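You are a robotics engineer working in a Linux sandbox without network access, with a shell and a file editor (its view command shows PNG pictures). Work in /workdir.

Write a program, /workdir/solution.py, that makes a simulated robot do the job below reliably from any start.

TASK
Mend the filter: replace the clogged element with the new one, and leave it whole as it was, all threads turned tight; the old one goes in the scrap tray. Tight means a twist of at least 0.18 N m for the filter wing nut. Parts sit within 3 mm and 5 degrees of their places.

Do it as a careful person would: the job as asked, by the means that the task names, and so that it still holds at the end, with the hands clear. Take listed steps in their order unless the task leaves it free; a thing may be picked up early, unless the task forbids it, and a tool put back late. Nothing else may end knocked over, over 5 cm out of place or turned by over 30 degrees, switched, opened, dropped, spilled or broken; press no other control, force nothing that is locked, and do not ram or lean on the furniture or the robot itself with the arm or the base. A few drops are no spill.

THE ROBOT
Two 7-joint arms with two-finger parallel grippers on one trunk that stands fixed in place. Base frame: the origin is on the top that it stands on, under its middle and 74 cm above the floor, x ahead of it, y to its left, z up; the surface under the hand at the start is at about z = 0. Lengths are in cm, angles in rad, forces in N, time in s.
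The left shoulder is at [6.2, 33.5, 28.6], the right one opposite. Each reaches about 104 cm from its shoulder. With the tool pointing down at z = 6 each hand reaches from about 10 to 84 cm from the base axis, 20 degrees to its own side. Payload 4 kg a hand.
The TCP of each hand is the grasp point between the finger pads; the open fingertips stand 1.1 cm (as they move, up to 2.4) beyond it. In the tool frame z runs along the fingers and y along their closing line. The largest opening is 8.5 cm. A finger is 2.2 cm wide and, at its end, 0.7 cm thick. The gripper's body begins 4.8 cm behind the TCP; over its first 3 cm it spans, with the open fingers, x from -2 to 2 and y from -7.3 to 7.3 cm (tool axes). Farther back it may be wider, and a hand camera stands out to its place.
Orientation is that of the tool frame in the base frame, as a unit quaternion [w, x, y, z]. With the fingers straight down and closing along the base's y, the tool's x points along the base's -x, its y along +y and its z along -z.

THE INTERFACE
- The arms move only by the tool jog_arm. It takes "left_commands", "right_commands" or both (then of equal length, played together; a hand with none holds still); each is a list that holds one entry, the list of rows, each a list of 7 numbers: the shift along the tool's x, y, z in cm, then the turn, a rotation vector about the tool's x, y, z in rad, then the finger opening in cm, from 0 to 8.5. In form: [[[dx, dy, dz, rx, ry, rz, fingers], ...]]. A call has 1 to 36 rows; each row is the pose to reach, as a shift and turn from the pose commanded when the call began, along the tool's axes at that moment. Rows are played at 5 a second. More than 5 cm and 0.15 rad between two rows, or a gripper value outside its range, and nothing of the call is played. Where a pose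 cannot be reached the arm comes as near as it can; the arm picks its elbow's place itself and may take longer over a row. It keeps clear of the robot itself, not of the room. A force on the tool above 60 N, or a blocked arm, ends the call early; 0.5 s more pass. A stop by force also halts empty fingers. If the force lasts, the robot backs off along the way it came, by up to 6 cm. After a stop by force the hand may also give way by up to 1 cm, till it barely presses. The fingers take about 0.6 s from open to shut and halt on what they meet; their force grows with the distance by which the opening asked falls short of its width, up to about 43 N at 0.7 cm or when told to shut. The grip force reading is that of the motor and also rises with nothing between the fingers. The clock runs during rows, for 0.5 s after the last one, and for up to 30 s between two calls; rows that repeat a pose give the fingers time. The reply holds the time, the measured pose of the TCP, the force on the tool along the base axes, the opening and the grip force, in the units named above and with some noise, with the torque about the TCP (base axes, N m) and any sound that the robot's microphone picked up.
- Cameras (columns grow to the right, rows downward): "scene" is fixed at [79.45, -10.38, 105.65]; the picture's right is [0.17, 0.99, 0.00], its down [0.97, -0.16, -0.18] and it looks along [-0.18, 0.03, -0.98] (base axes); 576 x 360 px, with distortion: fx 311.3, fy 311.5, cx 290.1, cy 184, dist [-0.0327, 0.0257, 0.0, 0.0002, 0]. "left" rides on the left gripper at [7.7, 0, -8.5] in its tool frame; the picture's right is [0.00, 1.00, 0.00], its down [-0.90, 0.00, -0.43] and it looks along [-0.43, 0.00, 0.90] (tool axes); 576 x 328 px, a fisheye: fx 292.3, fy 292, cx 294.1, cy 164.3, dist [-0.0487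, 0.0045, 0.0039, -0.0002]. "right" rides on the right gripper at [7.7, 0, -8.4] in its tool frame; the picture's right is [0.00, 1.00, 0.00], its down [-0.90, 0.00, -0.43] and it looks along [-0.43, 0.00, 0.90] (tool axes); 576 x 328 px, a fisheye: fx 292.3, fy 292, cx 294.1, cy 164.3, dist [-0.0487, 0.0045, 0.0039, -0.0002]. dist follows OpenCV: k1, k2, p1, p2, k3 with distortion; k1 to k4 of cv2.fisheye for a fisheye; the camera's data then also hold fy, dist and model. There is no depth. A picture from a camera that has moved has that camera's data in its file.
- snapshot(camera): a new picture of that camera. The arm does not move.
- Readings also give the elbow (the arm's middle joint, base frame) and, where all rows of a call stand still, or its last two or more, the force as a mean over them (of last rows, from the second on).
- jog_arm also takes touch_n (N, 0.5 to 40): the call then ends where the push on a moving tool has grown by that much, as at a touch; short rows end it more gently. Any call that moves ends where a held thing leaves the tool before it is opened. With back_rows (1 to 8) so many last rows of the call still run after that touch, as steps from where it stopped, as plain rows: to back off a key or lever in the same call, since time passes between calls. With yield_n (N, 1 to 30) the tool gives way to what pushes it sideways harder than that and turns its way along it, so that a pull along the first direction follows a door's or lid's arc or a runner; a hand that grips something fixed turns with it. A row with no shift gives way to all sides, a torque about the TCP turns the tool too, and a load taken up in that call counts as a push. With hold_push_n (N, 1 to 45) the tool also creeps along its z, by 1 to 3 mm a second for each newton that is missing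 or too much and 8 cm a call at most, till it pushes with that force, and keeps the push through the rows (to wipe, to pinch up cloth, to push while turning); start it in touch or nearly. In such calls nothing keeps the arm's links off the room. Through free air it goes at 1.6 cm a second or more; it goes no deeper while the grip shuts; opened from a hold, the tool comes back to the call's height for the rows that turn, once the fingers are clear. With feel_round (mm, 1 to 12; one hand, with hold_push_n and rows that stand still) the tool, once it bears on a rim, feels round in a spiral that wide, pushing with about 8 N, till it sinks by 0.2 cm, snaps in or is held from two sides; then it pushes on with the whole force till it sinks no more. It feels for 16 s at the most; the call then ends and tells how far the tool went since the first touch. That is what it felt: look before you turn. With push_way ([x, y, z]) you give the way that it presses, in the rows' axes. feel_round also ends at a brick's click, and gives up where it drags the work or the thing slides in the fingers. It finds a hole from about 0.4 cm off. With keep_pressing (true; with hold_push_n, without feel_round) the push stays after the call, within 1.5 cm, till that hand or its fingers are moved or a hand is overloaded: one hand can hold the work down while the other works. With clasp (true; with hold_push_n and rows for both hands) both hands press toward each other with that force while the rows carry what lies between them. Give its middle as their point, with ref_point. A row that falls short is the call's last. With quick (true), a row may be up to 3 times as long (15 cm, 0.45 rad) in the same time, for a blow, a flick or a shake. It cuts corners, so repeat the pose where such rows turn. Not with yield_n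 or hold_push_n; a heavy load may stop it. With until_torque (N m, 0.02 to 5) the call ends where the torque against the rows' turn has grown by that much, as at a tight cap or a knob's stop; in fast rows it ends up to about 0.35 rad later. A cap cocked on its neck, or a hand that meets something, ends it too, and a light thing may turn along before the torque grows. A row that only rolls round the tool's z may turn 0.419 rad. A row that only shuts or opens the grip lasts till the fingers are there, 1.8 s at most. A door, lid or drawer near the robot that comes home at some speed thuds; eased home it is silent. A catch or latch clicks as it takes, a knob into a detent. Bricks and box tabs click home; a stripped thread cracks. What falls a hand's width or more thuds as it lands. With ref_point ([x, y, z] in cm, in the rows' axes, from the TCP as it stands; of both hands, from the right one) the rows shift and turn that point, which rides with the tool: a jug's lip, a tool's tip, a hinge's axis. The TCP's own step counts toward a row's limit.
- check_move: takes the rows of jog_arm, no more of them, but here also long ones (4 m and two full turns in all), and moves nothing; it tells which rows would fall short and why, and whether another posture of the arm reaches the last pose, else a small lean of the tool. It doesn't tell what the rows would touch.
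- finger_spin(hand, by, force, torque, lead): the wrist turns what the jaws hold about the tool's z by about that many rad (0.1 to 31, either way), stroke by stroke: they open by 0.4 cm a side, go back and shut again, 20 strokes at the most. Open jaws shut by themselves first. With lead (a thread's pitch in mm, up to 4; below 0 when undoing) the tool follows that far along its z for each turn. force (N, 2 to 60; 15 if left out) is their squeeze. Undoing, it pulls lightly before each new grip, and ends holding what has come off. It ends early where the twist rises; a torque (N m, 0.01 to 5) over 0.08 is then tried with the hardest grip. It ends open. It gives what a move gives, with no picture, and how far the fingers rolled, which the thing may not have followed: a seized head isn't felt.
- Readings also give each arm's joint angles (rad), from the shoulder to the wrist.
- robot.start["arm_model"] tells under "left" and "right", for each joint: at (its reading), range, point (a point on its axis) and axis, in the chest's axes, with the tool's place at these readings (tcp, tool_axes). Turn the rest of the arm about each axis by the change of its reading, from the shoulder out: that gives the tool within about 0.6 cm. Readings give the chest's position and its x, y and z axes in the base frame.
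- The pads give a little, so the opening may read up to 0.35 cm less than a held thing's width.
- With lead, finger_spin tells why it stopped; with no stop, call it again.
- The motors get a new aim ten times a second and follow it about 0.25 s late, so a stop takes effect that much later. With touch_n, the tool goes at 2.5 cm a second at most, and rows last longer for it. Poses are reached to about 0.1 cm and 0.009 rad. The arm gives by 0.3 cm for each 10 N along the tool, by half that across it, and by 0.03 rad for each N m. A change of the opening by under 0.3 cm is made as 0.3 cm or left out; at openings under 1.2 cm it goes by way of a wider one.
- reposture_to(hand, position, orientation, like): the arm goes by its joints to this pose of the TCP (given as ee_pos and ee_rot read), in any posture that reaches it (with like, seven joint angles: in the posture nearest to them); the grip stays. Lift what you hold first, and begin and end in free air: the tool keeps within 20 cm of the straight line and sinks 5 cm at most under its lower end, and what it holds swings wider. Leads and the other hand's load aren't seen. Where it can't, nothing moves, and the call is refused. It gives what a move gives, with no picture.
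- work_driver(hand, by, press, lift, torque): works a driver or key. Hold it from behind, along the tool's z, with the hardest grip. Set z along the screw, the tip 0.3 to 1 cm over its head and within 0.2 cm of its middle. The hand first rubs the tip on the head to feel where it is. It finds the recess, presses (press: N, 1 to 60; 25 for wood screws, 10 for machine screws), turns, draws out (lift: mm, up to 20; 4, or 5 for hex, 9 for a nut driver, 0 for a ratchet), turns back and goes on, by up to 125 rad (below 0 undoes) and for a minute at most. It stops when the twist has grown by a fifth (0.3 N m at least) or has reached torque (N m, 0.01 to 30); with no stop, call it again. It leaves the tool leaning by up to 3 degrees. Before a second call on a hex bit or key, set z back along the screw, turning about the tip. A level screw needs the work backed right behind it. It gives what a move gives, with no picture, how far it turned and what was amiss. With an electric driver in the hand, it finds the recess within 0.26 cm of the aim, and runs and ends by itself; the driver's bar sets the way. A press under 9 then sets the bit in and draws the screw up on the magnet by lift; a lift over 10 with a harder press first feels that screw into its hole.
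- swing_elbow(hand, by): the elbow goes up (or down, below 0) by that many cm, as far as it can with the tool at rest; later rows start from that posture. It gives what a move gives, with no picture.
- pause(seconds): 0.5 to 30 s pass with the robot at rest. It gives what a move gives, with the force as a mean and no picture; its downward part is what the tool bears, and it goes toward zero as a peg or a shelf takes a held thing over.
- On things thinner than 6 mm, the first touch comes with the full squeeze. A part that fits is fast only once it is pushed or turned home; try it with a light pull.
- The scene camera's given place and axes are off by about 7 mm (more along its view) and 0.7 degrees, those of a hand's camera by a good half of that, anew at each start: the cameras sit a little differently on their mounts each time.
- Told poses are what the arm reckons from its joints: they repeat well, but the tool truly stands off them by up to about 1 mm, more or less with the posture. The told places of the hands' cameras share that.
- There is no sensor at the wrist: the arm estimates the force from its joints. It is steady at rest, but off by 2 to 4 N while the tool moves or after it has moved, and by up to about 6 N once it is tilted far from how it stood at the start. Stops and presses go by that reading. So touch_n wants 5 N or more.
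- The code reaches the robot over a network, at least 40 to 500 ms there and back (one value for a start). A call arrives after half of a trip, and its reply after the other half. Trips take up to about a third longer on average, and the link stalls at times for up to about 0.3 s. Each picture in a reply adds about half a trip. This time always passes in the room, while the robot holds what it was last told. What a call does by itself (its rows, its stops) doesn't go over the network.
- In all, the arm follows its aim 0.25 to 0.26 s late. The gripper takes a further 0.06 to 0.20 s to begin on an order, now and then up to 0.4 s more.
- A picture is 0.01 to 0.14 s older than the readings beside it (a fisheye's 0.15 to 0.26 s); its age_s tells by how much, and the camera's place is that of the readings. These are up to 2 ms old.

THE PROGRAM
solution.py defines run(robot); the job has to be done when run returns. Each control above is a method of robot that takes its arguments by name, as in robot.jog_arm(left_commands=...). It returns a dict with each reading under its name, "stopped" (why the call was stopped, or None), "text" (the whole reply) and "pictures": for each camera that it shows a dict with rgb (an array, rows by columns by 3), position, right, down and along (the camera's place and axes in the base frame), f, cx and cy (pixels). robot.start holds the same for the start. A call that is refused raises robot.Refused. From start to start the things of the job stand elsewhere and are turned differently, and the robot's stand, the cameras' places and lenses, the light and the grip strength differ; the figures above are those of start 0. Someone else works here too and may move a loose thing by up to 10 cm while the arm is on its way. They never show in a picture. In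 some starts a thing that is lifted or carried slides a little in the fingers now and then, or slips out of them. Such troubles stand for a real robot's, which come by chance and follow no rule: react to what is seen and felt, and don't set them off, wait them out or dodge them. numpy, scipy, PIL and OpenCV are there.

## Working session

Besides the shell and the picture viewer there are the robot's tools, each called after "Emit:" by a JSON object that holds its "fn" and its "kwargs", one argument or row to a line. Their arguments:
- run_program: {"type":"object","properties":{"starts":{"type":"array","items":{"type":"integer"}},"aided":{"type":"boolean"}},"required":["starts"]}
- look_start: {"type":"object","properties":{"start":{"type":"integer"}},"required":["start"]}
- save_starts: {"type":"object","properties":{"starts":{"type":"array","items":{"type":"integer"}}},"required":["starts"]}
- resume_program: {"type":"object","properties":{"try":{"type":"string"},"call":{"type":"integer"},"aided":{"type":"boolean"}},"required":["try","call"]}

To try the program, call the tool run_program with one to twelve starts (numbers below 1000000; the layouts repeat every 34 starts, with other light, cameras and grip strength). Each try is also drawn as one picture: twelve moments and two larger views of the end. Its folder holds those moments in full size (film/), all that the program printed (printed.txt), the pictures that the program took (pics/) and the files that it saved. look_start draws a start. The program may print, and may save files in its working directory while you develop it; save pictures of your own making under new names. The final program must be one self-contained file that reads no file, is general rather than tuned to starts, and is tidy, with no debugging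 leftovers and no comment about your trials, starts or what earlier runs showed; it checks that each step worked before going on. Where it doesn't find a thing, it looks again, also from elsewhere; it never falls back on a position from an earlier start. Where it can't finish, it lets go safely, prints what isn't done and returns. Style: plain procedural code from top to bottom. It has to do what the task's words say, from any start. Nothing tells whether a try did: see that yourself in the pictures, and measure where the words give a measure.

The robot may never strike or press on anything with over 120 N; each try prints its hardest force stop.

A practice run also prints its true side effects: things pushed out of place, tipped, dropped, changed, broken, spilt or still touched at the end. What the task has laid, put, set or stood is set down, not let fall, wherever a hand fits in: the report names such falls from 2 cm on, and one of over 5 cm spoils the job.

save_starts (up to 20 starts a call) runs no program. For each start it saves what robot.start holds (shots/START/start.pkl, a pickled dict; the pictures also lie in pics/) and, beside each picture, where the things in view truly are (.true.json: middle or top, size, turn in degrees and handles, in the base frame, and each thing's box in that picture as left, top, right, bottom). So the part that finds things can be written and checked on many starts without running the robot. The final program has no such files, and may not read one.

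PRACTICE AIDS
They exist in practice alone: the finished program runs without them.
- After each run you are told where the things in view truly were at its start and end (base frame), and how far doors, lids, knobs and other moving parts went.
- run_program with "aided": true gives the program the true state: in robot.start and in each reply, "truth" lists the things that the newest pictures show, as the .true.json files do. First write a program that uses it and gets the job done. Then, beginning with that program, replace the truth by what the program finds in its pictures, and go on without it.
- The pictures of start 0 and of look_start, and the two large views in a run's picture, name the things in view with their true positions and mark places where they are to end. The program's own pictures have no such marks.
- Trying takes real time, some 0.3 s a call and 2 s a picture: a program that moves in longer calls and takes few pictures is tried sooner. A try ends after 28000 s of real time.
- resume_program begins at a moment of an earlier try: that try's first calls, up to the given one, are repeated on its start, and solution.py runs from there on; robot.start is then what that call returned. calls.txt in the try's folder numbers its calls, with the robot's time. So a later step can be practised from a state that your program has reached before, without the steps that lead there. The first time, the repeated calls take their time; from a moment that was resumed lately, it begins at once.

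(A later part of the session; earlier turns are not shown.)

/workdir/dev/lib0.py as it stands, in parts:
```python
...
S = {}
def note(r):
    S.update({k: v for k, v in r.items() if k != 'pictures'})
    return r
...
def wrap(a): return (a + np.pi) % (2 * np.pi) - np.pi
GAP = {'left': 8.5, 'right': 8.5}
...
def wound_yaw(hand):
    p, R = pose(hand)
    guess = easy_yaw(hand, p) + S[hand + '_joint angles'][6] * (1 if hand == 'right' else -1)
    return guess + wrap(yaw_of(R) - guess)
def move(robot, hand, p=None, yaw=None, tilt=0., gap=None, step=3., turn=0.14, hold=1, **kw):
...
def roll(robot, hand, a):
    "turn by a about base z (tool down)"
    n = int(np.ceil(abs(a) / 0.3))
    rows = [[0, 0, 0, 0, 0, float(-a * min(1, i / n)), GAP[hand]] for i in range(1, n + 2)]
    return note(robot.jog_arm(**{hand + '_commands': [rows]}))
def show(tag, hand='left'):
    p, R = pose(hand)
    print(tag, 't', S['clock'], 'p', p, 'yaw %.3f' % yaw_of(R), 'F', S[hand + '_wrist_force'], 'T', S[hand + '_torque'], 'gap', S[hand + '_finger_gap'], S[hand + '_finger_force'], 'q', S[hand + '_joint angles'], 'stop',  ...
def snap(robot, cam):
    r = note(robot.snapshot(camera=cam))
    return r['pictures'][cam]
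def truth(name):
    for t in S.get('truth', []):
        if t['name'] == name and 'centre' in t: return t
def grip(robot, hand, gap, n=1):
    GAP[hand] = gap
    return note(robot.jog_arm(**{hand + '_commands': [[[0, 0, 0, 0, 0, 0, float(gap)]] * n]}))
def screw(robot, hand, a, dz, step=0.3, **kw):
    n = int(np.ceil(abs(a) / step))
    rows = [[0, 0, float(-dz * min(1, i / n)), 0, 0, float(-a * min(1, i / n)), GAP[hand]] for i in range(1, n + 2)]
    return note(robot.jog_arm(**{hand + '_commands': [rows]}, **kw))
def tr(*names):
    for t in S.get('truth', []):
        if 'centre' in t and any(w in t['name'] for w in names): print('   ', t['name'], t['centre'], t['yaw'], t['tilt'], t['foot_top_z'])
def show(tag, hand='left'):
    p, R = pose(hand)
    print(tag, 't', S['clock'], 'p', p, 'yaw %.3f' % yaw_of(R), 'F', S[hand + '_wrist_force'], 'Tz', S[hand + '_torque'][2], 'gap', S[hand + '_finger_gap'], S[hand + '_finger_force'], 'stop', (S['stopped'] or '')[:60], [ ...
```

```bash
cd /workdir; head -44 runs/012_start1/printed.txt | cut -c1-110; tail -4 runs/012_start1/calls.txt
```

```text
    filter canister [71.3, 8.2, 6.5] -180.0 0 [1.5, 11.5]
    filter canister [71.3, 8.2, 6.5] -180.0 0 [1.5, 11.5]
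    filter canister [71.3, 8.2, 6.5] -180.0 0 [1.5, 11.5]
g can t 502.8 p [71.34  8.21 12.69] yaw 3.142 F [0.5, -1.3, 0.6] Tz -0.19 gap 3.0 34.0 stop  []
above 0 0 t 513.5 p [47.   21.52 20.02] yaw 3.142 F [-0.4, -1.5, -2.7] Tz 0.04 gap 3.0 33.6 stop  []
   can down t 519.8 p [47.05 21.49 16.69] yaw 3.142 F [-0.6, -2.6, -1.8] Tz 0.06 gap 3.0 33.9 stop stopped in 
    filter canister [47.0, 21.5, 10.5] -180.0 0 [5.5, 15.5]
    oil filter base [47.0, 21.5, 8.9] 180.0 0 [1.5, 16.2]
above 0.1 0 t 525.9 p [47.11 21.43 20.03] yaw 3.142 F [0.0, 0.4, -5.1] Tz -0.14 gap 3.0 33.7 stop  []
   can down t 532.1 p [47.06 21.51 16.7 ] yaw 3.142 F [-0.1, -2.2, -3.0] Tz 0.07 gap 3.0 33.7 stop stopped in 
    filter canister [47.0, 21.5, 10.5] -180.0 0 [5.5, 15.5]
    oil filter base [47.0, 21.5, 8.9] 180.0 0 [1.5, 16.2]
above 0.2 0 t 538.2 p [47.23 21.51 20.01] yaw -3.142 F [-1.0, 0.0, -4.1] Tz -0.1 gap 3.0 33.6 stop  []
   can down t 544.4 p [47.2  21.47 16.69] yaw 3.142 F [0.6, -1.6, -1.8] Tz 0.07 gap 3.0 33.8 stop stopped in r
    filter canister [47.1, 21.5, 10.5] -180.0 0 [5.5, 15.5]
    oil filter base [47.0, 21.5, 8.9] 180.0 0 [1.5, 16.2]
above 0 0.2 t 550.6 p [47.02 21.71 20.  ] yaw 3.142 F [0.7, -0.9, -2.8] Tz -0.07 gap 3.0 33.9 stop  []
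   can down t 556.9 p [47.07 21.54 16.71] yaw 3.142 F [1.2, -3.4, -0.8] Tz 0.1 gap 3.0 34.0 stop stopped in ro
    filter canister [47.0, 21.5, 10.5] -180.0 0 [5.5, 15.5]
    oil filter base [47.0, 21.5, 8.9] 180.0 0 [1.5, 16.2]
above -0.3 0 t 563.1 p [46.69 21.55 20.  ] yaw -3.142 F [0.7, -0.5, -3.5] Tz -0.11 gap 3.0 34.1 stop  []
   can down t 566.3 p [46.87 21.45 18.9 ] yaw -3.142 F [4.1, -0.4, -1.0] Tz 0.13 gap 3.0 34.0 stop stopped in 
    filter canister [46.9, 21.5, 12.7] -180.0 1 [7.7, 17.8]
    oil filter base [47.0, 21.5, 8.9] 180.0 0 [1.5, 16.2]
above 0 -0.3 t 571.6 p [46.98 21.24 20.03] yaw -3.142 F [0.6, -0.3, -3.4] Tz -0.06 gap 3.0 34.1 stop  []
   can down t 577.6 p [47.08 21.38 16.69] yaw -3.142 F [2.4, 1.2, -1.2] Tz 0.15 gap 3.0 33.9 stop stopped in r
    filter canister [47.0, 21.4, 10.5] -180.0 0 [5.5, 15.5]
    oil filter base [47.0, 21.5, 8.9] 180.0 0 [1.5, 16.2]
above 0 0 t 583.6 p [47.08 21.47 19.96] yaw 3.140 F [1.3, -0.9, -1.8] Tz -0.11 gap 3.0 33.9 stop  []
   can down t 590.1 p [47.01 21.46 16.71] yaw 3.140 F [0.9, -0.4, -3.0] Tz 0.12 gap 3.0 34.3 stop stopped in r
    filter canister [46.9, 21.5, 10.5] -180.0 0 [5.5, 15.5]
    oil filter base [47.0, 21.5, 8.9] 180.0 0 [1.5, 16.2]
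    filter canister [46.9, 21.5, 10.5] -180.0 0 [5.5, 15.5]
    filter wing nut [33.0, 28.0, 2.7] -23.0 0 [1.5, 3.8]
    filter wing nut [33.0, 28.0, 2.7] -23.0 0 [1.5, 3.8]
g nut t 603.9 p [33.01 28.04  4.01] yaw -3.134 F [1.4, 0.1, 0.0] Tz -0.06 gap 1.68 33.9 stop  []
    filter wing nut [46.9, 21.5, 17.9] -23.0 0 [16.8, 19.1]
above 0 0 t 613.6 p [47.   21.51 19.27] yaw -3.136 F [-0.1, -0.3, -1.2] Tz 0.08 gap 1.68 34.0 stop  []
   nut down t 617.6 p [47.04 21.46 18.67] yaw 3.140 F [-0.3, -1.2, 1.8] Tz -0.08 gap 1.68 34.0 stop stopped in
    filter wing nut [47.0, 21.5, 17.3] -23.0 0 [16.2, 18.5]
    oil filter base [47.0, 21.5, 8.9] 180.0 0 [1.5, 16.2]
above 0.1 0 t 622.9 p [47.11 21.42 19.31] yaw 3.140 F [1.7, 0.0, -1.7] Tz 0.05 gap 1.68 34.0 stop  []
   nut down t 626.0 p [47.06 21.46 18.69] yaw 3.140 F [1.1, -3.0, 2.2] Tz 0.17 gap 1.64 33.4 stop stopped in r
    filter wing nut [47.0, 21.5, 17.3] -23.0 0 [16.2, 18.5]
334 667.3 s jog_arm
335 671.7 s jog_arm
336 672.2 s snapshot
337 674.2 s jog_arm
```

```bash
cd /workdir; cat > dev/e8.py <<'E'
def run(robot):
    note(robot.start)
    h = 'left'; GAP[h] = 0; D = np.pi
    def go(x, y, z, yaw=D, **k): return move(robot, h, [x, y, z], yaw, **k)
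    screw(robot, h, -np.pi * .75, 0, step=0.2, hold_push_n=4); show('first'); snap(robot, h); tr('nut')
    for i in range(12):
        grip(robot, h, 5.6); snap(robot, h); tr('nut'); t = truth('filter wing nut')
        y = np.radians(t['yaw'] + 22.5); y = 3.9 + wrap(2 * (y - 3.9)) / 2
        roll(robot, h, y - wound_yaw(h))
        go(47, 21.5, t['foot_top_z'][0] + 2.55, y); grip(robot, h, 0, 2); show('g')
        if t['foot_top_z'][0] < 15.65: break
        screw(robot, h, -np.pi, -0.0625, until_torque=0.25); show('stroke')
E
cat dev/lib0.py dev/e8.py > solution.py
```

```text
(no output)
```

Emit:
{"fn": "resume_program", "kwargs": {
  "try": "012_start1",
  "call": 336,
  "aided": true
}}

```text
start 1: the program ran to its end; ended at 815 s after 67 calls; force stops 0; side effects: of nut is still touched; picture: runs/013_start1/film.png
truly, at the start (base frame, cm): new element middle [72.7, 26.4, 4.6], turned 180.0 degrees; filter canister middle [47.0, 21.5, 10.5], turned 180.0 degrees; filter wing nut middle [47.0, 21.5, 16.6], turned 180.0 degrees; scrap tray top [23.5, 13.5, 1.9], turned 180.0 degrees; oil filter leaflet middle [45.1, -14.2, 13.3], turned -176.0 degrees; scrap tray middle [23.5, 13.5, 2.9], turned 180.0 degrees; oil filter base middle [47.0, 21.5, 8.9], turned 180.0 degrees; oil filter parts board middle [47.0, 18.5, 1.1], turned 180.0 degrees
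truly, at the end (base frame, cm): filter canister middle [47.0, 21.5, 10.5], turned 180.0 degrees; filter wing nut middle [47.0, 21.5, 16.8], turned -141.0 degrees; clogged element middle [23.5, 13.5, 5.0], turned 180.0 degrees; scrap tray top [23.5, 13.5, 1.9], turned 180.0 degrees; oil filter base middle [47.0, 21.5, 8.9], turned 180.0 degrees; oil filter parts board middle [47.0, 18.5, 1.1], turned 180.0 degrees; scrap tray middle [23.5, 13.5, 2.9], turned 180.0 degrees; oil filter leaflet middle [45.1, -14.2, 13.3], turned -176.0 degrees
, -0.8] Tz 0.02 gap 1.68 33.5 stop  []
stroke t 704.5 p [46.94 21.44 18.62] yaw 0.786 F [-2.5, -2.1, 1.1] Tz 0.05 gap 1.64 33.7 stop  []
    filter wing nut [47.0, 21.5, 17.1] -157.0 0 [16.0, 18.3]
g t 713.8 p [46.98 21.54 18.53] yaw -2.349 F [1.1, -3.2, -0.7] Tz 0.01 gap 1.64 33.4 stop  []
stroke t 718.0 p [46.92 21.47 18.48] yaw 0.788 F [-2.8, -3.0, 0.2] Tz 0.07 gap 1.64 34.0 stop  []
    filter wing nut [47.0, 21.5, 17.1] 23.0 0 [15.9, 18.2]
g t 727.6 p [47.03 21.56 18.49] yaw -2.353 F [-0.2, -0.1, -1.3] Tz -0.12 gap 1.64 33.7 stop  []
stroke t 729.8 p [47.04 21.49 18.47] yaw -3.138 F [2.1, -1.5, 0.1] Tz -0.01 gap 1.64 33.6 stop stopped in row 4 (left hand): the torque grew by the amount  []
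    filter wing nut [47.0, 21.5, 17.1] -22.0 0 [15.9, 18.2]
g t 736.9 p [46.95 21.51 18.47] yaw -3.128 F [-0.8, -1.6, 0.2] Tz -0.03 gap 1.68 33.7 stop  []
stroke t 741.3 p [46.94 21.51 18.42] yaw 0.018 F [-0.9, -0.8, -0.2] Tz -0.05 gap 1.68 33.7 stop  []
    filter wing nut [47.0, 21.5, 17.0] 158.0 0 [15.9, 18.2]
g t 750.8 p [46.93 21.51 18.45] yaw -3.132 F [0.2, -3.8, 0.2] Tz -0.06 gap 1.64 33.8 stop  []
stroke t 754.5 p [46.98 21.5  18.42] yaw 0.010 F [0.1, -0.2, -0.1] Tz -0.03 gap 1.68 34.1 stop  []
    filter wing nut [47.0, 21.5, 16.9] -21.0 0 [15.8, 18.1]
g t 763.8 p [47.01 21.5  18.4 ] yaw -3.114 F [0.6, -2.6, 1.8] Tz -0.15 gap 1.68 33.4 stop  []
stroke t 766.7 p [46.96 21.46 18.37] yaw 1.681 F [-0.2, -1.8, -1.4] Tz 0.07 gap 1.64 33.9 stop stopped in row 6 (left hand): the torque grew by the amount  []
    filter wing nut [47.0, 21.5, 16.9] -106.0 0 [15.8, 18.1]
g t 776.2 p [46.97 21.49 18.38] yaw -1.460 F [-0.6, -0.9, 1.9] Tz 0.01 gap 1.64 33.4 stop  []
stroke t 780.0 p [46.95 21.53 18.33] yaw 1.687 F [-1.5, -2.3, 0.1] Tz 0.05 gap 1.64 33.7 stop  []
    filter wing nut [47.0, 21.5, 16.9] 74.0 0 [15.7, 18.0]
g t 789.6 p [46.97 21.52 18.18] yaw -1.460 F [0.1, -1.3, -1.3] Tz -0.2 gap 1.68 34.1 stop  []
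stroke t 791.5 p [46.98 21.52 18.16] yaw -2.076 F [-0.3, -1.4, 0.3] Tz -0.06 gap 1.68 33.7 stop stopped in row 3 (left hand): the torque grew by the amount  []
    filter wing nut [47.0, 21.5, 16.8] 39.0 0 [15.7, 18.0]
g t 798.6 p [46.96 21.52 18.23] yaw -2.067 F [-0.7, -0.1, -0.2] Tz -0.08 gap 1.64 33.9 stop  []
stroke t 804.9 p [46.95 21.51 18.18] yaw 1.073 F [0.1, -1.6, -0.8] Tz 0.01 gap 1.64 34.1 stop  []
    filter wing nut [47.0, 21.5, 16.8] -141.0 0 [15.6, 17.9]
g t 814.3 p [47.01 21.56 18.17] yaw -2.069 F [-2.0, -0.9, 1.0] Tz -0.07 gap 1.68 33.6 stop  []
```

```bash
cd /workdir; tail -1 runs/013_start1/calls.txt; cat > dev/e9.py <<'E'
def run(robot):
    note(robot.start)
    h = 'left'; GAP[h] = 0; D = np.pi
    def go(x, y, z, yaw=D, **k): return move(robot, h, [x, y, z], yaw, **k)
    for a in (np.pi, np.pi * 0.9):
        screw(robot, h, -a, -0.0625); show('stroke')
        grip(robot, h, 5.6); snap(robot, h); tr('nut'); t = truth('filter wing nut')
        y = np.radians(t['yaw'] + 22.5); y = 3.5 + wrap(2 * (y - 3.5)) / 2
        roll(robot, h, y - wound_yaw(h))
        go(47, 21.5, t['foot_top_z'][0] + 2.55, y); grip(robot, h, 0, 2); show('g')
    for i in range(30):
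        screw(robot, h, -0.1, 0, step=0.05); a = S[h + '_torque'][2]; note(robot.pause(seconds=1)); b = S[h + '_torque'][2]; snd = S['text']
        snap(robot, h); t = truth('filter wing nut')
        print(i, 'yaw %.1f' % np.degrees(wound_yaw(h)), 'T', a, b, 'gap', S[h + '_finger_gap'], S[h + '_wrist_force'], t['yaw'], t['foot_top_z'], truth('oil filter base')['yaw'], truth('filter canister')['yaw'], S[h + '_joint angles'][6])
    print(snd)
E
cat dev/lib0.py dev/e9.py > solution.py
```

```text
403 814.3 s jog_arm
```

Emit:
{"fn": "resume_program", "kwargs": {
  "try": "013_start1",
  "call": 403,
  "aided": true
}}

```text
start 1: the program ran to its end; ended at 971 s after 102 calls; force stops 0; side effects: of nut is still touched; picture: runs/014_start1/film.png
truly, at the start (base frame, cm): new element middle [72.7, 26.4, 4.6], turned 180.0 degrees; filter canister middle [47.0, 21.5, 10.5], turned 180.0 degrees; filter wing nut middle [47.0, 21.5, 16.6], turned 180.0 degrees; scrap tray top [23.5, 13.5, 1.9], turned 180.0 degrees; oil filter leaflet middle [45.1, -14.2, 13.3], turned -176.0 degrees; scrap tray middle [23.5, 13.5, 2.9], turned 180.0 degrees; oil filter base middle [47.0, 21.5, 8.9], turned 180.0 degrees; oil filter parts board middle [47.0, 18.5, 1.1], turned 180.0 degrees
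truly, at the end (base frame, cm): filter canister middle [47.0, 21.5, 10.5], turned 179.0 degrees; filter wing nut middle [47.0, 21.5, 16.6], turned 130.0 degrees; clogged element middle [23.5, 13.5, 5.0], turned 180.0 degrees; scrap tray top [23.5, 13.5, 1.9], turned 180.0 degrees; oil filter base middle [47.0, 21.5, 8.9], turned 179.0 degrees; oil filter parts board middle [47.0, 18.5, 1.1], turned 180.0 degrees; scrap tray middle [23.5, 13.5, 2.9], turned 180.0 degrees; oil filter leaflet middle [45.1, -14.2, 13.3], turned -176.0 degrees
 17.8] 180.0 180.0 -0.314
11 yaw 190.7 T 0.15 0.07 gap 1.8 [0.1, 1.1, 1.4] -172.0 [15.5, 17.8] 180.0 180.0 -0.225
12 yaw 184.9 T 0.06 0.04 gap 1.8 [-0.4, 0.1, -0.2] -172.0 [15.5, 17.8] 180.0 180.0 -0.14
13 yaw 179.0 T 0.02 -0.01 gap 1.76 [0.5, -1.1, -0.2] -172.0 [15.5, 17.8] 180.0 180.0 -0.052
14 yaw 173.3 T -0.01 -0.1 gap 1.72 [0.0, -0.7, -1.5] -172.0 [15.5, 17.8] 180.0 180.0 0.031
15 yaw 167.5 T 0.02 -0.01 gap 1.68 [-0.2, 0.0, -1.8] -172.0 [15.5, 17.8] 180.0 180.0 0.12
16 yaw 162.2 T 0.33 0.05 gap 1.68 [-0.5, -2.4, 0.2] -173.0 [15.5, 17.8] 180.0 180.0 0.215
17 yaw 156.5 T 0.43 0.13 gap 1.68 [-0.1, -0.5, 1.0] -178.0 [15.5, 17.8] 180.0 180.0 0.302
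18 yaw 150.9 T 0.52 0.21 gap 1.68 [0.8, 0.1, 0.0] 177.0 [15.5, 17.8] 180.0 180.0 0.391
19 yaw 145.6 T 0.58 0.46 gap 1.72 [0.9, -1.1, -0.5] 172.0 [15.5, 17.8] 179.0 180.0 0.473
20 yaw 140.0 T 0.92 0.76 gap 1.76 [0.0, -1.0, -0.4] 168.0 [15.5, 17.8] 179.0 179.0 0.559
21 yaw 134.5 T 0.81 0.68 gap 1.76 [-1.9, -1.5, -1.0] 163.0 [15.5, 17.8] 179.0 179.0 0.642
22 yaw 129.0 T 1.14 0.84 gap 1.8 [-0.7, -1.6, 0.7] 158.0 [15.5, 17.8] 179.0 179.0 0.726
23 yaw 123.5 T 1.19 0.89 gap 1.84 [-0.1, -2.1, 0.5] 153.0 [15.5, 17.8] 179.0 179.0 0.81
24 yaw 117.7 T 1.06 0.85 gap 1.88 [-1.2, -2.5, 1.4] 148.0 [15.5, 17.8] 179.0 179.0 0.897
25 yaw 112.2 T 1.25 1.01 gap 1.96 [-1.5, -1.4, 1.7] 144.0 [15.5, 17.8] 179.0 179.0 0.983
26 yaw 106.8 T 1.44 1.04 gap 2.16 [-1.0, -1.4, -0.5] 142.0 [15.5, 17.8] 179.0 179.0 1.065
27 yaw 101.0 T 1.58 1.29 gap 2.28 [-0.3, -2.2, 1.4] 138.0 [15.5, 17.8] 179.0 179.0 1.154
28 yaw 95.6 T 1.57 1.03 gap 2.4 [0.1, -0.3, -0.3] 134.0 [15.5, 17.8] 179.0 179.0 1.236
29 yaw 90.1 T 1.68 1.22 gap 2.52 [-1.0, -0.9, 0.9] 131.0 [15.5, 17.8] 179.0 179.0 1.319
clock: 970.0
left_ee_pos: [46.94, 21.49, 17.97]
left_ee_rot: [0.001, 0.708, -0.707, -0.002]
left_wrist_force: [-1.0, -0.9, 0.9]
left_mean force: [-1.15, -1.31, 0.84]
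left_torque: [-0.04, -0.46, 1.22]
left_finger_gap: 2.52
left_finger_force: 33.9
left_joint angles: [0.305, 0.414, 0.047, 1.772, -0.023, 0.96, 1.319]
left_elbow: [22.3, 28.4, 67.08]
right_ee_pos: [24.99, -39.95, 41.94]
right_ee_rot: [0.0, 0.0, 1.0, 0.0]
right_wrist_force: [-1.0, 0.5, 0.4]
right_mean force: [-1.03, 0.59, 0.39]
right_torque: [-0.23, -0.29, -0.01]
right_finger_gap: 8.52
right_finger_force: 0.0
right_joint angles: [0.67, -0.389, 0.586, 1.733, 0.215, 1.733, 3.058]
right_elbow: [-5.81, -43.19, 67.7]
chest position: [-0.01, 0.0, 28.58]
chest axes: [[1.0, 0.0, 0.0], [0.0, 1.0, 0.0], [0.0, 0.0, 1.0]]
```

```bash
cd /workdir; head -19 runs/014_start1/printed.txt | cut -c1-120; sed -n 1,500p runs/014_start1/calls.txt | sed -n 413,420p | tr '\n' ';'; grep -il -E "crack|sound" runs/*/printed.txt
```

```text
stroke t 818.0 p [46.94 21.44 18.13] yaw 1.071 F [-3.0, -3.1, 0.6] Tz 0.13 gap 1.68 33.7 stop  []
    filter wing nut [47.0, 21.5, 16.7] 39.0 0 [15.6, 17.9]
g t 827.4 p [46.98 21.52 18.15] yaw -2.067 F [-0.2, -0.4, -0.4] Tz 0.12 gap 1.64 33.7 stop  []
stroke t 830.9 p [46.96 21.47 18.09] yaw 1.381 F [-1.6, -3.1, 0.5] Tz -0.04 gap 1.64 34.2 stop  []
    filter wing nut [47.0, 21.5, 16.7] -123.0 0 [15.5, 17.8]
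g t 840.4 p [46.98 21.46 18.05] yaw -1.758 F [1.7, 0.8, -1.7] Tz -0.18 gap 1.64 33.8 stop  []
0 yaw 253.5 T -0.12 -0.12 gap 1.64 [-0.6, 1.0, 1.2] -129.0 [15.5, 17.8] 180.0 180.0 -1.164
1 yaw 248.0 T -0.16 -0.18 gap 1.64 [-0.4, -0.4, -0.3] -134.0 [15.5, 17.8] 180.0 180.0 -1.08
2 yaw 242.3 T -0.07 -0.06 gap 1.68 [1.4, -0.4, -0.4] -140.0 [15.5, 17.8] 180.0 180.0 -0.997
3 yaw 236.6 T -0.1 -0.11 gap 1.68 [-0.2, 0.7, -0.4] -146.0 [15.5, 17.8] 180.0 180.0 -0.915
4 yaw 230.8 T 0.19 0.17 gap 1.68 [0.4, -0.7, 0.6] -151.0 [15.5, 17.8] 180.0 180.0 -0.831
5 yaw 225.1 T 0.02 -0.06 gap 1.68 [-0.2, 1.2, 0.0] -157.0 [15.5, 17.8] 180.0 180.0 -0.747
6 yaw 219.6 T 0.04 0.02 gap 1.68 [-0.4, -2.0, 1.3] -162.0 [15.5, 17.8] 180.0 180.0 -0.665
7 yaw 213.7 T 0.23 0.24 gap 1.68 [0.8, -0.4, -1.1] -167.0 [15.5, 17.8] 180.0 180.0 -0.571
8 yaw 208.1 T 0.34 0.26 gap 1.68 [-1.3, -0.5, -0.9] -171.0 [15.5, 17.8] 180.0 180.0 -0.487
9 yaw 202.3 T 0.29 0.24 gap 1.76 [0.7, -0.5, -0.5] -172.0 [15.5, 17.8] 180.0 180.0 -0.398
10 yaw 196.6 T 0.3 0.24 gap 1.76 [-3.1, -1.0, -0.1] -172.0 [15.5, 17.8] 180.0 180.0 -0.314
11 yaw 190.7 T 0.15 0.07 gap 1.8 [0.1, 1.1, 1.4] -172.0 [15.5, 17.8] 180.0 180.0 -0.225
12 yaw 184.9 T 0.06 0.04 gap 1.8 [-0.4, 0.1, -0.2] -172.0 [15.5, 17.8] 180.0 180.0 -0.14
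413 837.1 s jog_arm;414 838.6 s jog_arm;415 840.4 s jog_arm;416 842.0 s jog_arm;417 844.0 s pause;418 844.5 s snapshot;419 846.3 s jog_arm;420 848.3 s pause;
```

```bash
cd /workdir; cat > dev/aided1.py <<'E'
import numpy as np, cv2, pickle
from scipy.spatial.transform import Rotation as Rot

SHOULDER = {'left': np.array([6.2, 33.5, 28.6]), 'right': np.array([6.2, -33.5, 28.6])}
BOARD, SEAT, STUD_TOP = 1.5, 5.5, 16.2
PARTS = {
    'nut': dict(width=1.68, hold=2.55, open=5.6, face=1.6, radius=2.3, height=2.3, name='filter wing nut'),
    'canister': dict(width=3.0, hold=11.1, open=6., face=10, radius=3.75, height=10, name='filter canister'),
    'spring': dict(width=2.48, hold=2.55, open=5., face=1.8, radius=1.25, height=1.8, name='filter spring'),
    'old': dict(width=5.2, hold=6.3, open=7.8, face=6.2, radius=2.7, height=6.2, name='clogged element'),
    'new': dict(width=5.2, hold=6.3, open=7.8, face=6.2, radius=2.7, height=6.2, name='new element')}
now, aim, opening, LOG, TRUE, where = {}, {}, {}, [], {}, {}
class Lost(Exception): pass
def note(r):
    now.update(r)
    for t in r.get('truth', []):
        if 'centre' in t: TRUE[t['name']] = t
    return r
def wrap(a, period=2 * np.pi): return (a + period / 2) % period - period / 2
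def measured(hand):
    w, x, y, z = now[hand + '_ee_rot']
    return np.array(now[hand + '_ee_pos'], float), Rot.from_quat([x, y, z, w])
def upright(yaw): return Rot.from_rotvec([0, 0, yaw]) * Rot.from_rotvec([0, np.pi, 0])
def easy_yaw(hand, p): return np.arctan2(p[1] - SHOULDER[hand][1], p[0] - SHOULDER[hand][0]) + np.pi
def yaw_now(hand):
    p, R = aim[hand]; y = R.apply([0, 1, 0])
    guess = easy_yaw(hand, p) + now[hand + '_joint angles'][6] * (1 if hand == 'right' else -1)
    return guess + wrap(np.arctan2(-y[0], y[1]) - guess)
def play(robot, hand, way, **kw):
    p0, R0 = aim[hand]
    rows = [[*R0.inv().apply(p - p0), *(R0.inv() * R).as_rotvec(), opening[hand]] for p, R in way]
    r = note(robot.jog_arm(**{hand + '_commands': [np.array(rows, float).tolist()]}, **kw))
    p, R = measured(hand); p1, R1 = way[-1]
    k = 1 if r['stopped'] or np.linalg.norm(p - p1) > 0.4 else 0.3
    aim[hand] = p1 + k * (p - p1), R1 * Rot.from_rotvec(k * (R1.inv() * R).as_rotvec())
    extra = [l for l in r['text'].split('\n') if not l.startswith(('left_', 'right_', 'chest', 'clock')) and 'joints allow' not in l and 'force on the tool changed' not in l and 'torque grew' not in l]
    if extra: print('   !!', now['clock'], extra)
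    return r
def move(robot, hand, p=None, yaw=None, lean=0., gap=None, step=3., turn=0.14, **kw):
    if gap is not None: opening[hand] = gap
    p0, R0 = aim[hand]; y0 = yaw_now(hand)
    p = p0 if p is None else np.array(p, float)
    yaw = y0 if yaw is None else yaw
    t0 = (upright(y0).inv() * R0).as_rotvec(); t1 = np.array([0, lean, 0.])
    n = int(max(1, np.ceil(np.linalg.norm(p - p0) / step), np.ceil(np.hypot(yaw - y0, np.linalg.norm(t1 - t0)) / turn)))
    way = [(p0 + (p - p0) * u, upright(y0 + (yaw - y0) * u) * Rot.from_rotvec(t0 + (t1 - t0) * u)) for u in np.arange(1, n + 1) / n]
    way.append(way[-1])
    for part in np.array_split(np.arange(n + 1), int(max(np.ceil((n + 1) / 36), np.ceil(abs(yaw - y0) / 2.6)))):
        r = play(robot, hand, [way[i] for i in part], **kw)
        if r['stopped']: break
    return r['stopped']
def roll(robot, hand, by, rise=0., step=0.35, **kw):
    n = int(np.ceil(abs(by) / step)); us = np.minimum(np.arange(1, n + 2) / n, 1)
    rows = [[0, 0, -rise * u, 0, 0, -by * u, opening[hand]] for u in us]
    r = note(robot.jog_arm(**{hand + '_commands': [np.array(rows, float).tolist()]}, **kw))
    p, R = aim[hand]
    aim[hand] = measured(hand) if r['stopped'] or kw.get('hold_push_n') else (p + [0, 0, rise], R * Rot.from_rotvec([0, 0, -by]))
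    return r['stopped']
def fingers(robot, hand, gap):
    opening[hand] = gap
    note(robot.jog_arm(**{hand + '_commands': [[[0, 0, 0, 0, 0, 0, gap]] * 2]}))
    return now[hand + '_finger_gap']
def snap(robot, cam, tag, hand=None):
    r = note(robot.snapshot(camera=cam)); hand = hand or cam
    LOG.append(dict(tag=tag, cam=cam, pic=r['pictures'][cam], truth=r.get('truth'), tcp=now[hand + '_ee_pos'], rot=now[hand + '_ee_rot'], gap=now[hand + '_finger_gap'], t=now['clock']))
def xy(part): return np.array(TRUE[PARTS[part]['name']]['centre'][:2])
def tell(tag, hand, part):
    t = TRUE[PARTS[part]['name']]; p, R = measured(hand)
    print(tag, part, 't', now['clock'], 'tcp', p, 'gap', now[hand + '_finger_gap'], 'rel', np.round(R.inv().apply(np.array(t['centre']) - p), 1), 'true', t['centre'], t['yaw'], 'tilt', t['tilt'])
def lean_for(hand, q, z):
    d = np.linalg.norm(np.array(q[:2]) - SHOULDER[hand][:2])
    for lean in np.arange(0, 0.8, 0.05):
        if np.hypot(d - 31 * np.sin(lean), z + 31 * np.cos(lean) - 28.6) < 71.5: break
    return lean
def dist(hand, q): return np.linalg.norm(np.array(q[:2]) - SHOULDER[hand][:2])
def rise(robot, hand, z, lean=0.):
    p = aim[hand][0]
    return move(robot, hand, [p[0], p[1], z], lean=lean, step=1.5)
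def park(robot, hand):
    p = aim[hand][0]; lean = lean_for(hand, p, 34)
    if p[2] < 33: move(robot, hand, [p[0], p[1], 34], lean=lean)
    q = [30, 48 * np.sign(SHOULDER[hand][1]), 40]
    move(robot, hand, q, easy_yaw(hand, q), gap=8.5)
def overlook(robot, hand, q, tag):
    move(robot, hand, [*q, 26], easy_yaw(hand, q), max(0.3, lean_for(hand, q, 26))); snap(robot, hand, tag)
def wing_yaw(hand, q, off):
    y = np.radians(TRUE['filter wing nut']['yaw']) + off; e = easy_yaw(hand, q)
    return e + wrap(y - e, np.pi)
def pick(robot, hand, part):
    P = PARTS[part]; opening[hand] = P['open']
    overlook(robot, hand, where[part], 'over ' + part); q = xy(part)
    if np.linalg.norm(q - where[part]) > 1: print('MOVED', part, where[part], q)
    lean = lean_for(hand, q, 18)
    for i in range(4):
        yaw = wing_yaw(hand, q, -0.35) if part == 'nut' else easy_yaw(hand, q)
        if i == 0: move(robot, hand, [*q, 22], yaw, lean_for(hand, q, 22))
        move(robot, hand, [*q, BOARD + P['height'] + 5], yaw, lean); snap(robot, hand, 'near ' + part)
        if np.linalg.norm(xy(part) - q) < 0.3: break
        print('MOVED late', part, q, xy(part)); q = xy(part)
    if TRUE[P['name']]['tilt'] > 10: raise Lost('lying')
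    move(robot, hand, [*q, BOARD + P['hold']], yaw, lean, step=1); snap(robot, hand, 'around ' + part)
    fingers(robot, hand, 0); snap(robot, hand, 'gripped ' + part); tell('picked', hand, part)
    return lean
def carry(robot, hand, part, q, z, lean=0., yaw=None):
    yaw = easy_yaw(hand, q) if yaw is None else yaw
    p = aim[hand][0]; s = None
    if p[2] < z - 0.5:
        d = dist(hand, p); pull = min(1, np.sqrt(71.5 ** 2 - (z + 31 * np.cos(lean) - 28.6) ** 2) / (d - 31 * np.sin(lean))) if p[2] < 13 and np.linalg.norm(p[:2] - where['stud']) > 1 else 1
        s = move(robot, hand, [*(SHOULDER[hand][:2] + (p[:2] - SHOULDER[hand][:2]) * pull), z], lean=lean, step=1.5)
    if not s:
        snap(robot, hand, 'lifted ' + part); tell('lifted', hand, part)
        s = move(robot, hand, [*q, z], yaw, lean, step=2)
    snap(robot, hand, 'carried ' + part); tell('carried', hand, part)
    if s or abs(now[hand + '_finger_gap'] - PARTS[part]['width']) > 0.4:
        print('DROPPED', part, s); note(robot.pause(seconds=2)); snap(robot, 'scene', 'dropped ' + part, hand); snap(robot, hand, 'dropped ' + part); tell('dropped', hand, part)
        raise Lost(part)
def lower(robot, hand, part, q, foot, lean=0.):
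    z = foot + PARTS[part]['hold']
    s = move(robot, hand, [*q, z + 1.2], lean=lean, step=0.5, touch_n=8)
    if s and 'force' not in s: raise Lost(s)
    for i in range(3):
        s = move(robot, hand, [*q, z - 0.5], lean=lean, step=0.12, touch_n=6)
        if measured(hand)[0][2] < z + 0.2: break
    snap(robot, hand, 'down ' + part); tell('down %.2f' % (measured(hand)[0][2] - z), hand, part)
def release(robot, hand, part, lean=0.):
    fingers(robot, hand, PARTS[part]['open']); p = aim[hand][0]
    rise(robot, hand, p[2] + 5, lean); snap(robot, hand, 'left ' + part); tell('released', hand, part)
    where[part] = p[:2]
    rise(robot, hand, 22, max(lean, lean_for(hand, p, 22)))
def free_spot(hands, part):
    b = TRUE['oil filter parts board']; a = np.radians(b['yaw']); u = np.array([np.cos(a), np.sin(a)]); v = np.array([-u[1], u[0]])
    best = None
    for s in np.arange(-29, 30, 1.):
        for t in np.arange(-10, 9, 1.):
            q = np.array(b['centre'][:2]) + s * u + t * v
            c = [np.linalg.norm(q - where['stud']) - 8, np.linalg.norm(q - where['tray']) - 9.5] + [np.linalg.norm(q - where[k]) - PARTS[k]['radius'] for k in where if k in PARTS and k != part]
            if any(not 30 < dist(h, q) < 64 for h in hands): continue
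            score = min(min(c), 8) - 0.05 * np.linalg.norm(q - where['stud'])
            if best is None or score > best[0]: best = score, q
    print('spot', part, best); return best[1]
def job(robot):
    note(robot.start)
    for h in SHOULDER: aim[h] = measured(h); opening[h] = 8.5
    h = 'left'; park(robot, 'right')
    F = where['stud'] = xy('canister'); where['new'] = xy('new')
    opening[h] = 5.6
    move(robot, h, [*F, 32], easy_yaw(h, F), 0.35); snap(robot, h, 'over filter'); snap(robot, 'scene', 'scene', h)
    where['tray'] = np.array(TRUE['scrap tray']['centre'][:2])
    e = easy_yaw(h, F)
    for z, a in ((27, 0), (27, 1.5), (20.5, 1.5), (20.5, 0), (20.5, -1.5), (27, -1.5)):
        move(robot, h, [*F, z], e + a); snap(robot, h, 'calib')
    y = e - np.pi / 2 + (np.radians(TRUE['filter wing nut']['yaw']) + 0.35 - e + np.pi / 2) % np.pi
    if y > e + 1.2: y -= np.pi
    turned = 0
    move(robot, h, [*F, 21], y)
    while True:
        z = 15.5 + min(0.7, turned / 2 / np.pi * 0.125) + 2.55
        move(robot, h, [*F, z], y); g = fingers(robot, h, 0); by = e + np.pi / 2 - y
        if turned > 11.6 * np.pi: by = np.pi / 2
        roll(robot, h, by, by / 2 / np.pi * 0.125); turned += by
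        if turned > 12 * np.pi or by == np.pi / 2: break
        fingers(robot, h, 5.6)
        if turned < 7: snap(robot, h, 'stroke'); tell('undo', h, 'nut')
        roll(robot, h, -np.pi); y = e - np.pi / 2
    snap(robot, h, 'gripped nut')
    q = free_spot([h], 'nut'); carry(robot, h, 'nut', q, 21); lower(robot, h, 'nut', q, BOARD); release(robot, h, 'nut')
    for part, foot in (('canister', SEAT), ('spring', 11.7), ('old', SEAT)):
        P = PARTS[part]
        move(robot, h, [*F, 22], e, gap=P['open']); snap(robot, h, 'stack ' + part)
        move(robot, h, [*F, foot + P['hold']], e, step=1); snap(robot, h, 'around stack ' + part); fingers(robot, h, 0); snap(robot, h, 'gripped ' + part); tell('picked', h, part)
        q = where['tray'] if part == 'old' else free_spot([h], part)
        carry(robot, h, part, q, 17.3 + P['hold']); lower(robot, h, part, q, 1.9 if part == 'old' else BOARD); release(robot, h, part)
    move(robot, h, [*F, 22], e); snap(robot, h, 'stack bare')
    if dist(h, where['new']) > 67:
        g = min(SHOULDER, key=lambda k: dist(k, where['new']))
        if g != h: park(robot, h); move(robot, g, [*where['new'], 34], easy_yaw(g, where['new']), 0.5)
        lean = pick(robot, g, 'new'); q = free_spot({h, g}, 'new')
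        carry(robot, g, 'new', q, 23.6, lean); lower(robot, g, 'new', q, BOARD, lean); release(robot, g, 'new', lean)
        if g != h: park(robot, g); move(robot, h, [*where['new'], 34], easy_yaw(h, where['new']), 0.4)
    for part, foot in (('new', SEAT), ('spring', 11.7), ('canister', SEAT)):
        P = PARTS[part]; lean = pick(robot, h, part)
        carry(robot, h, part, F, 17.3 + P['hold'], lean); lower(robot, h, part, F, foot, lean); release(robot, h, part, lean); del where[part]
    lean = pick(robot, h, 'nut')
    if lean: raise Lost('lean')
    carry(robot, h, 'nut', F, 20.5, yaw=e + np.pi / 2); lower(robot, h, 'nut', F, 16.15)
    roll(robot, h, -np.pi, step=0.2, hold_push_n=4); z0 = measured(h)[0][2]; f0 = now[h + '_wrist_force'][2]
    p = aim[h][0]; play(robot, h, [(p + [0, 0, d], aim[h][1]) for d in (.1, .2, .3, .3, .3)]); print('pull', z0, measured(h)[0][2] - z0, f0, now[h + '_wrist_force'][2])
    move(robot, h, [*F, z0])
    for i in range(16):
        fingers(robot, h, 5.6)
        if i < 2 or i > 8: snap(robot, h, 'stroke'); tell('screw', h, 'nut')
        roll(robot, h, np.pi); move(robot, h, [*F, max(18.05, z0 - 0.0625 * i)], e + np.pi / 2); fingers(robot, h, 0); t0 = now[h + '_torque'][2]
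        s = roll(robot, h, -np.pi, -0.0625, step=0.25 if i < 8 else 0.1, until_torque=0.45); t1 = now[h + '_torque'][2]
        print('stroke', i, t0, t1, now[h + '_finger_gap'], bool(s))
        if s and i >= 8: break
    fingers(robot, h, 5.6); print('released twist', now[h + '_torque'][2]); rise(robot, h, 23); snap(robot, h, 'end'); tell('end', h, 'nut'); park(robot, h)
def run(robot):
    try: job(robot)
    except Lost as e: print('LOST', e)
    finally:
        for l in LOG: l['pic']['rgb'] = cv2.imencode('.png', l['pic']['rgb'])[1]
        pickle.dump(LOG, open('log.pkl', 'wb'))
E
cp dev/aided1.py solution.py
```

```text
(no output)
```

Emit:
{"fn": "run_program", "kwargs": {
  "starts": [0,12],
  "aided": true
}}

```text
start 0: the program ran to its end; ended at 564 s after 311 calls; force stops 0; side effects: none; picture: runs/015_start0/film.png
truly, at the start (base frame, cm): new element middle [68.3, -20.9, 4.6], turned 29.0 degrees; filter canister middle [56.5, -7.0, 10.5], turned 90.0 degrees; filter wing nut middle [56.5, -7.0, 16.6], turned 90.0 degrees; scrap tray top [48.5, 16.5, 1.9], turned 90.0 degrees; oil filter leaflet middle [22.6, -1.7, 13.3], turned 79.0 degrees; scrap tray middle [48.5, 16.5, 2.9], turned 90.0 degrees; oil filter base middle [56.5, -7.0, 8.9], turned 90.0 degrees; oil filter parts board middle [53.5, -7.0, 1.1], turned 90.0 degrees
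truly, at the end (base frame, cm): filter canister middle [56.5, -7.0, 10.5], turned 90.0 degrees; filter wing nut middle [56.5, -7.0, 16.6], turned 92.0 degrees; clogged element middle [48.5, 16.5, 5.0], turned 107.0 degrees; scrap tray top [48.5, 16.5, 1.9], turned 90.0 degrees
 59.0 tilt 0
released new t 347.3 tcp [56.5  -6.99 16.89] gap 7.84 rel [0.  0.  8.3] true [56.5, -7.0, 8.6] 59.0 tilt 0
picked spring t 358.9 tcp [63.52 21.96  3.98] gap 2.46 rel [-0.   0.1  1.6] true [63.5, 21.9, 2.4] 117.0 tilt 0
lifted spring t 362.0 tcp [63.53 21.97 19.85] gap 2.46 rel [-0.   0.1  1.5] true [63.5, 21.9, 18.3] 117.0 tilt 0
carried spring t 366.0 tcp [56.46 -7.07 19.76] gap 2.46 rel [-0.   0.1  1.6] true [56.4, -7.1, 18.2] 89.0 tilt 1
down -0.06 spring t 372.5 tcp [56.53 -7.04 14.19] gap 2.46 rel [-0.  -0.   1.6] true [56.5, -7.0, 12.6] 89.0 tilt 0
released spring t 376.1 tcp [56.52 -6.99 18.76] gap 5.03 rel [-0.   0.   6.2] true [56.5, -7.0, 12.6] 89.0 tilt 0
picked canister t 385.7 tcp [ 45.48 -17.12  12.61] gap 2.96 rel [-0.1  0.   6.1] true [45.4, -17.1, 6.5] 77.0 tilt 0
lifted canister t 388.9 tcp [ 45.45 -17.07  28.33] gap 2.96 rel [-0.  0.  6.] true [45.4, -17.1, 22.3] 77.0 tilt 0
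carried canister t 391.4 tcp [56.53 -7.05 28.39] gap 2.96 rel [-0.  -0.   6.1] true [56.5, -7.0, 22.3] 90.0 tilt 0
down 0.00 canister t 400.4 tcp [56.53 -7.02 16.6 ] gap 2.96 rel [-0.  -0.   6.1] true [56.5, -7.0, 10.5] 90.0 tilt 0
released canister t 403.6 tcp [56.54 -7.   21.58] gap 6.04 rel [-0.   0.  11.1] true [56.5, -7.0, 10.5] 90.0 tilt 0
picked nut t 414.3 tcp [63.5  7.9  4.1] gap 1.68 rel [0.  0.  1.4] true [63.5, 7.9, 2.7] 134.0 tilt 0
lifted nut t 417.5 tcp [63.54  7.94 20.52] gap 1.68 rel [0.  0.1 1.4] true [63.5, 7.9, 19.1] 134.0 tilt 0
carried nut t 421.6 tcp [56.48 -6.97 20.55] gap 1.68 rel [-0.   0.   1.4] true [56.5, -7.0, 19.1] -108.0 tilt 0
down 0.07 nut t 426.6 tcp [56.55 -6.96 18.77] gap 1.68 rel [-0.1 -0.   1.5] true [56.5, -7.0, 17.3] -108.0 tilt 0
pull 18.7 0.010000000000001563 3.5 0.0
screw nut t 436.2 tcp [56.54 -6.94 18.45] gap 5.58 rel [ 0.1 -0.   1.1] true [56.5, -7.0, 17.3] 73.0 tilt 0
stroke 0 -0.13 0.1 1.64 False
screw nut t 447.6 tcp [56.53 -6.99 18.42] gap 5.58 rel [0.  0.  1.2] true [56.5, -7.0, 17.2] -106.0 tilt 0
stroke 1 0.0 -0.01 1.64 False
stroke 2 0.08 -0.05 1.68 False
stroke 3 0.04 -0.07 1.68 False
stroke 4 0.08 -0.23 1.68 False
stroke 5 0.13 -0.02 1.68 False
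stroke 6 -0.07 -0.06 1.68 False
stroke 7 -0.12 -0.08 1.64 False
stroke 8 -0.02 -0.01 1.68 False
screw nut t 540.7 tcp [56.53 -7.03 18.15] gap 5.58 rel [0.  0.  1.5] true [56.5, -7.0, 16.7] -106.0 tilt 0
stroke 9 0.05 -0.18 1.68 True
released twist -0.12
end nut t 556.9 tcp [56.49 -7.   22.98] gap 5.58 rel [ 0.  -0.   6.4] true [56.5, -7.0, 16.6] 92.0 tilt 0

start 12: the program ran to its end; ended at 589 s after 313 calls; force stops 0; side effects: none; picture: runs/015_start12/film.png
truly, at the start (base frame, cm): new element middle [74.9, -10.5, 4.6], turned -40.0 degrees; filter canister middle [52.0, -0.4, 10.5], turned 135.0 degrees; filter wing nut middle [52.0, -0.4, 16.6], turned 135.0 degrees; scrap tray top [29.7, 10.6, 1.9], turned 135.0 degrees; oil filter leaflet middle [33.7, -32.4, 13.3], turned 122.0 degrees; scrap tray middle [29.7, 10.6, 2.9], turned 135.0 degrees; oil filter base middle [52.0, -0.4, 8.9], turned 135.0 degrees; oil filter parts board middle [49.9, -2.5, 1.1], turned 135.0 degrees
truly, at the end (base frame, cm): filter canister middle [52.1, -0.4, 10.5], turned 134.0 degrees; filter wing nut middle [52.0, -0.4, 16.6], turned 104.0 degrees; clogged element middle [29.7, 10.6, 5.0], turned 128.0 degrees; scrap tray top [29.7, 10.6, 1.9], turned 135.0 degrees; oil filter leaflet middle [33.7, -32.4, 13.3], turned 122.0 degrees
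-0.4, 8.6] -22.0 tilt 0
released new t 364.1 tcp [51.98 -0.45 16.82] gap 7.81 rel [-0.  -0.   8.2] true [52.0, -0.4, 8.6] -22.0 tilt 0
picked spring t 375.6 tcp [38.5  -2.52  4.05] gap 2.44 rel [-0.  -0.   1.7] true [38.5, -2.5, 2.4] 122.0 tilt 0
lifted spring t 379.0 tcp [38.52 -2.42 19.87] gap 2.44 rel [0.  0.1 1.7] true [38.5, -2.5, 18.2] 122.0 tilt 0
carried spring t 381.6 tcp [52.01 -0.44 19.79] gap 2.44 rel [0.  0.  1.6] true [52.0, -0.5, 18.2] 134.0 tilt 0
down -0.02 spring t 388.4 tcp [52.05 -0.4  14.23] gap 2.44 rel [ 0.  -0.   1.6] true [52.1, -0.4, 12.6] 134.0 tilt 0
released spring t 391.9 tcp [52.02 -0.45 19.24] gap 5.03 rel [ 0.1 -0.1  6.6] true [52.1, -0.4, 12.6] 134.0 tilt 0
picked canister t 403.9 tcp [36.47 24.99 12.6 ] gap 2.96 rel [ 0.  -0.   6.1] true [36.5, 25.0, 6.5] 156.0 tilt 0
lifted canister t 407.3 tcp [36.45 24.93 28.44] gap 2.96 rel [-0.1  0.   6.1] true [36.4, 24.9, 22.3] 156.0 tilt 0
carried canister t 411.5 tcp [51.99 -0.44 28.35] gap 2.96 rel [-0.  -0.   6.1] true [52.0, -0.4, 22.3] 135.0 tilt 0
down -0.01 canister t 420.8 tcp [52.01 -0.37 16.59] gap 2.96 rel [-0.  -0.1  6.1] true [52.0, -0.3, 10.5] 135.0 tilt 0
released canister t 424.5 tcp [52.03 -0.43 21.6 ] gap 5.99 rel [-0.1 -0.1 11.1] true [52.0, -0.3, 10.5] 135.0 tilt 0
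picked nut t 436.3 tcp [46.44 15.21  4.04] gap 1.66 rel [-0.1  0.   1.3] true [46.4, 15.3, 2.7] 134.0 tilt 1
lifted nut t 439.7 tcp [46.45 15.18 20.51] gap 1.66 rel [ 0.  -0.   1.4] true [46.5, 15.2, 19.1] 134.0 tilt 1
carried nut t 444.1 tcp [51.97 -0.38 20.48] gap 1.66 rel [-0.   0.   1.5] true [52.0, -0.4, 19.0] -105.0 tilt 0
down 0.15 nut t 449.3 tcp [52.01 -0.38 18.85] gap 1.66 rel [-0.   0.   1.5] true [52.0, -0.4, 17.3] -104.0 tilt 0
pull 18.77 0.0 3.6 -1.9
screw nut t 459.5 tcp [52.03 -0.41 18.66] gap 5.59 rel [0.  0.  1.4] true [52.0, -0.4, 17.3] 76.0 tilt 0
stroke 0 0.09 0.07 1.63 False
screw nut t 471.7 tcp [51.91 -0.51 18.63] gap 5.59 rel [-0.1 -0.   1.4] true [52.0, -0.4, 17.2] -104.0 tilt 0
stroke 1 0.2 0.22 1.63 False
stroke 2 0.28 0.19 1.63 False
stroke 3 0.19 0.22 1.63 False
stroke 4 0.15 0.11 1.63 False
stroke 5 0.2 0.08 1.66 False
stroke 6 0.12 0.03 1.66 False
stroke 7 0.22 0.13 1.66 False
stroke 8 0.11 0.13 1.66 False
screw nut t 565.3 tcp [52.   -0.42 18.24] gap 5.59 rel [-0.   0.   1.5] true [52.0, -0.4, 16.7] -103.0 tilt 0
stroke 9 0.07 -0.07 1.66 True
released twist 0.04
end nut t 582.4 tcp [51.98 -0.42 23.03] gap 5.59 rel [-0.  -0.   6.4] true [52.0, -0.4, 16.6] 104.0 tilt 0
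```

```bash
cd /workdir; ls -la runs/015_start0 | head; grep -hE "!!|MOVED|spot" runs/015_start*/printed.txt | cut -c1-200; python3 - <<'E'
s=open('dev/aided1.py').read()
a=s.index("    roll(robot, h, -np.pi, step=0.2, hold_push_n=4)"); b=s.index("    fingers(robot, h, 5.6); print('released twist'")
s=s[:a]+'''    zt = measured(h)[0][2]
    roll(robot, h, -np.pi, step=0.2, hold_push_n=4); z0 = measured(h)[0][2]; f0 = now[h + '_wrist_force'][2]
    p = aim[h][0]; play(robot, h, [(p + [0, 0, d], aim[h][1]) for d in (.15, .3, .45, .45, .45)]); print('pull', zt, z0, measured(h)[0][2] - z0, f0, now[h + '_wrist_force'][2])
    move(robot, h, [*F, z0])
    for i in range(10):
        fingers(robot, h, 5.6)
        if i in (0, 9): snap(robot, h, 'stroke'); tell('screw', h, 'nut')
        roll(robot, h, np.pi); move(robot, h, [*F, max(18.05, z0 - 0.0625 * i)], e + np.pi / 2); fingers(robot, h, 0)
        s = roll(robot, h, -np.pi if i < 9 else -1.5, -0.0625 if i < 9 else 0, until_torque=0.6)
        print('stroke', i, now[h + '_torque'][2], now[h + '_finger_gap'], bool(s))
    T = []
    for i in range(24):
        roll(robot, h, -0.1, step=0.1); T.append(now[h + '_torque'][2]); print('step', i, T[-1], now[h + '_finger_gap'])
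        if i > 3 and T[-1] - np.mean(T[:4]) > 0.7: break
    note(robot.pause(seconds=1)); print('held twist', now[h + '_torque'][2])
'''+s[b:]
s=s.replace("        raise Lost(part)\n","""        opening[hand] = 7; rise(robot, hand, 26); overlook(robot, hand, xy(part), 'fallen ' + part); tell('fallen', hand, part)
        raise Lost(part)
""")
s=s.replace("def run(robot):\n","import builtins\nOUT = []\ndef print(*a):\n    l = ' '.join(map(str, a)); OUT.append(l)\n    if l.startswith(('   !!', 'MOVED', 'DROP', 'LOST', 'fallen')): builtins.print(l[:200])\ndef run(robot):\n")
s=s.replace("        pickle.dump(LOG,","        open('out.txt', 'w').write('\\n'.join(OUT))\n        pickle.dump(LOG,")
open('dev/aided2.py','w').write(s)
E
cp dev/aided2.py solution.py
```

```text
total 24852
drwxr-xr-x  4 agent agent     4096 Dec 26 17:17 .
drwxr-xr-x 16 agent agent     4096 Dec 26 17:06 ..
-rw-r--r--  1 agent agent     6136 Jan  1  1970 calls.txt
drwxr-xr-x  2 agent agent     4096 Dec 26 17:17 film
-rw-r--r--  1 agent agent  1504236 Jan  1  1970 film.png
-rw-r--r--  1 agent agent 23891137 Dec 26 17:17 log.pkl
drwxr-xr-x  2 agent agent     4096 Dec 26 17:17 pics
-rw-r--r--  1 agent agent     6035 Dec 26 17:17 printed.txt
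-rw-r--r--  1 agent agent    12894 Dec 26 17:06 solution.py
spot nut (np.float64(6.9132923817043235), array([63.5,  8. ]))
spot canister (np.float64(6.12276530995258), array([ 45.5, -17. ]))
spot spring (np.float64(4.9849019196528275), array([63.5, 22. ]))
spot new (np.float64(4.9213969832986715), array([45.5,  1. ]))
spot nut (np.float64(6.953481590885103), array([46.36446609, 15.17766953]))
spot canister (np.float64(4.98777454623064), array([36.46497116, 25.07716447]))
spot spring (np.float64(4.8982425960051525), array([38.5862915, -2.5      ]))
spot new (np.float64(4.362328343212768), array([ 49.19289322, -13.10660172]))
```

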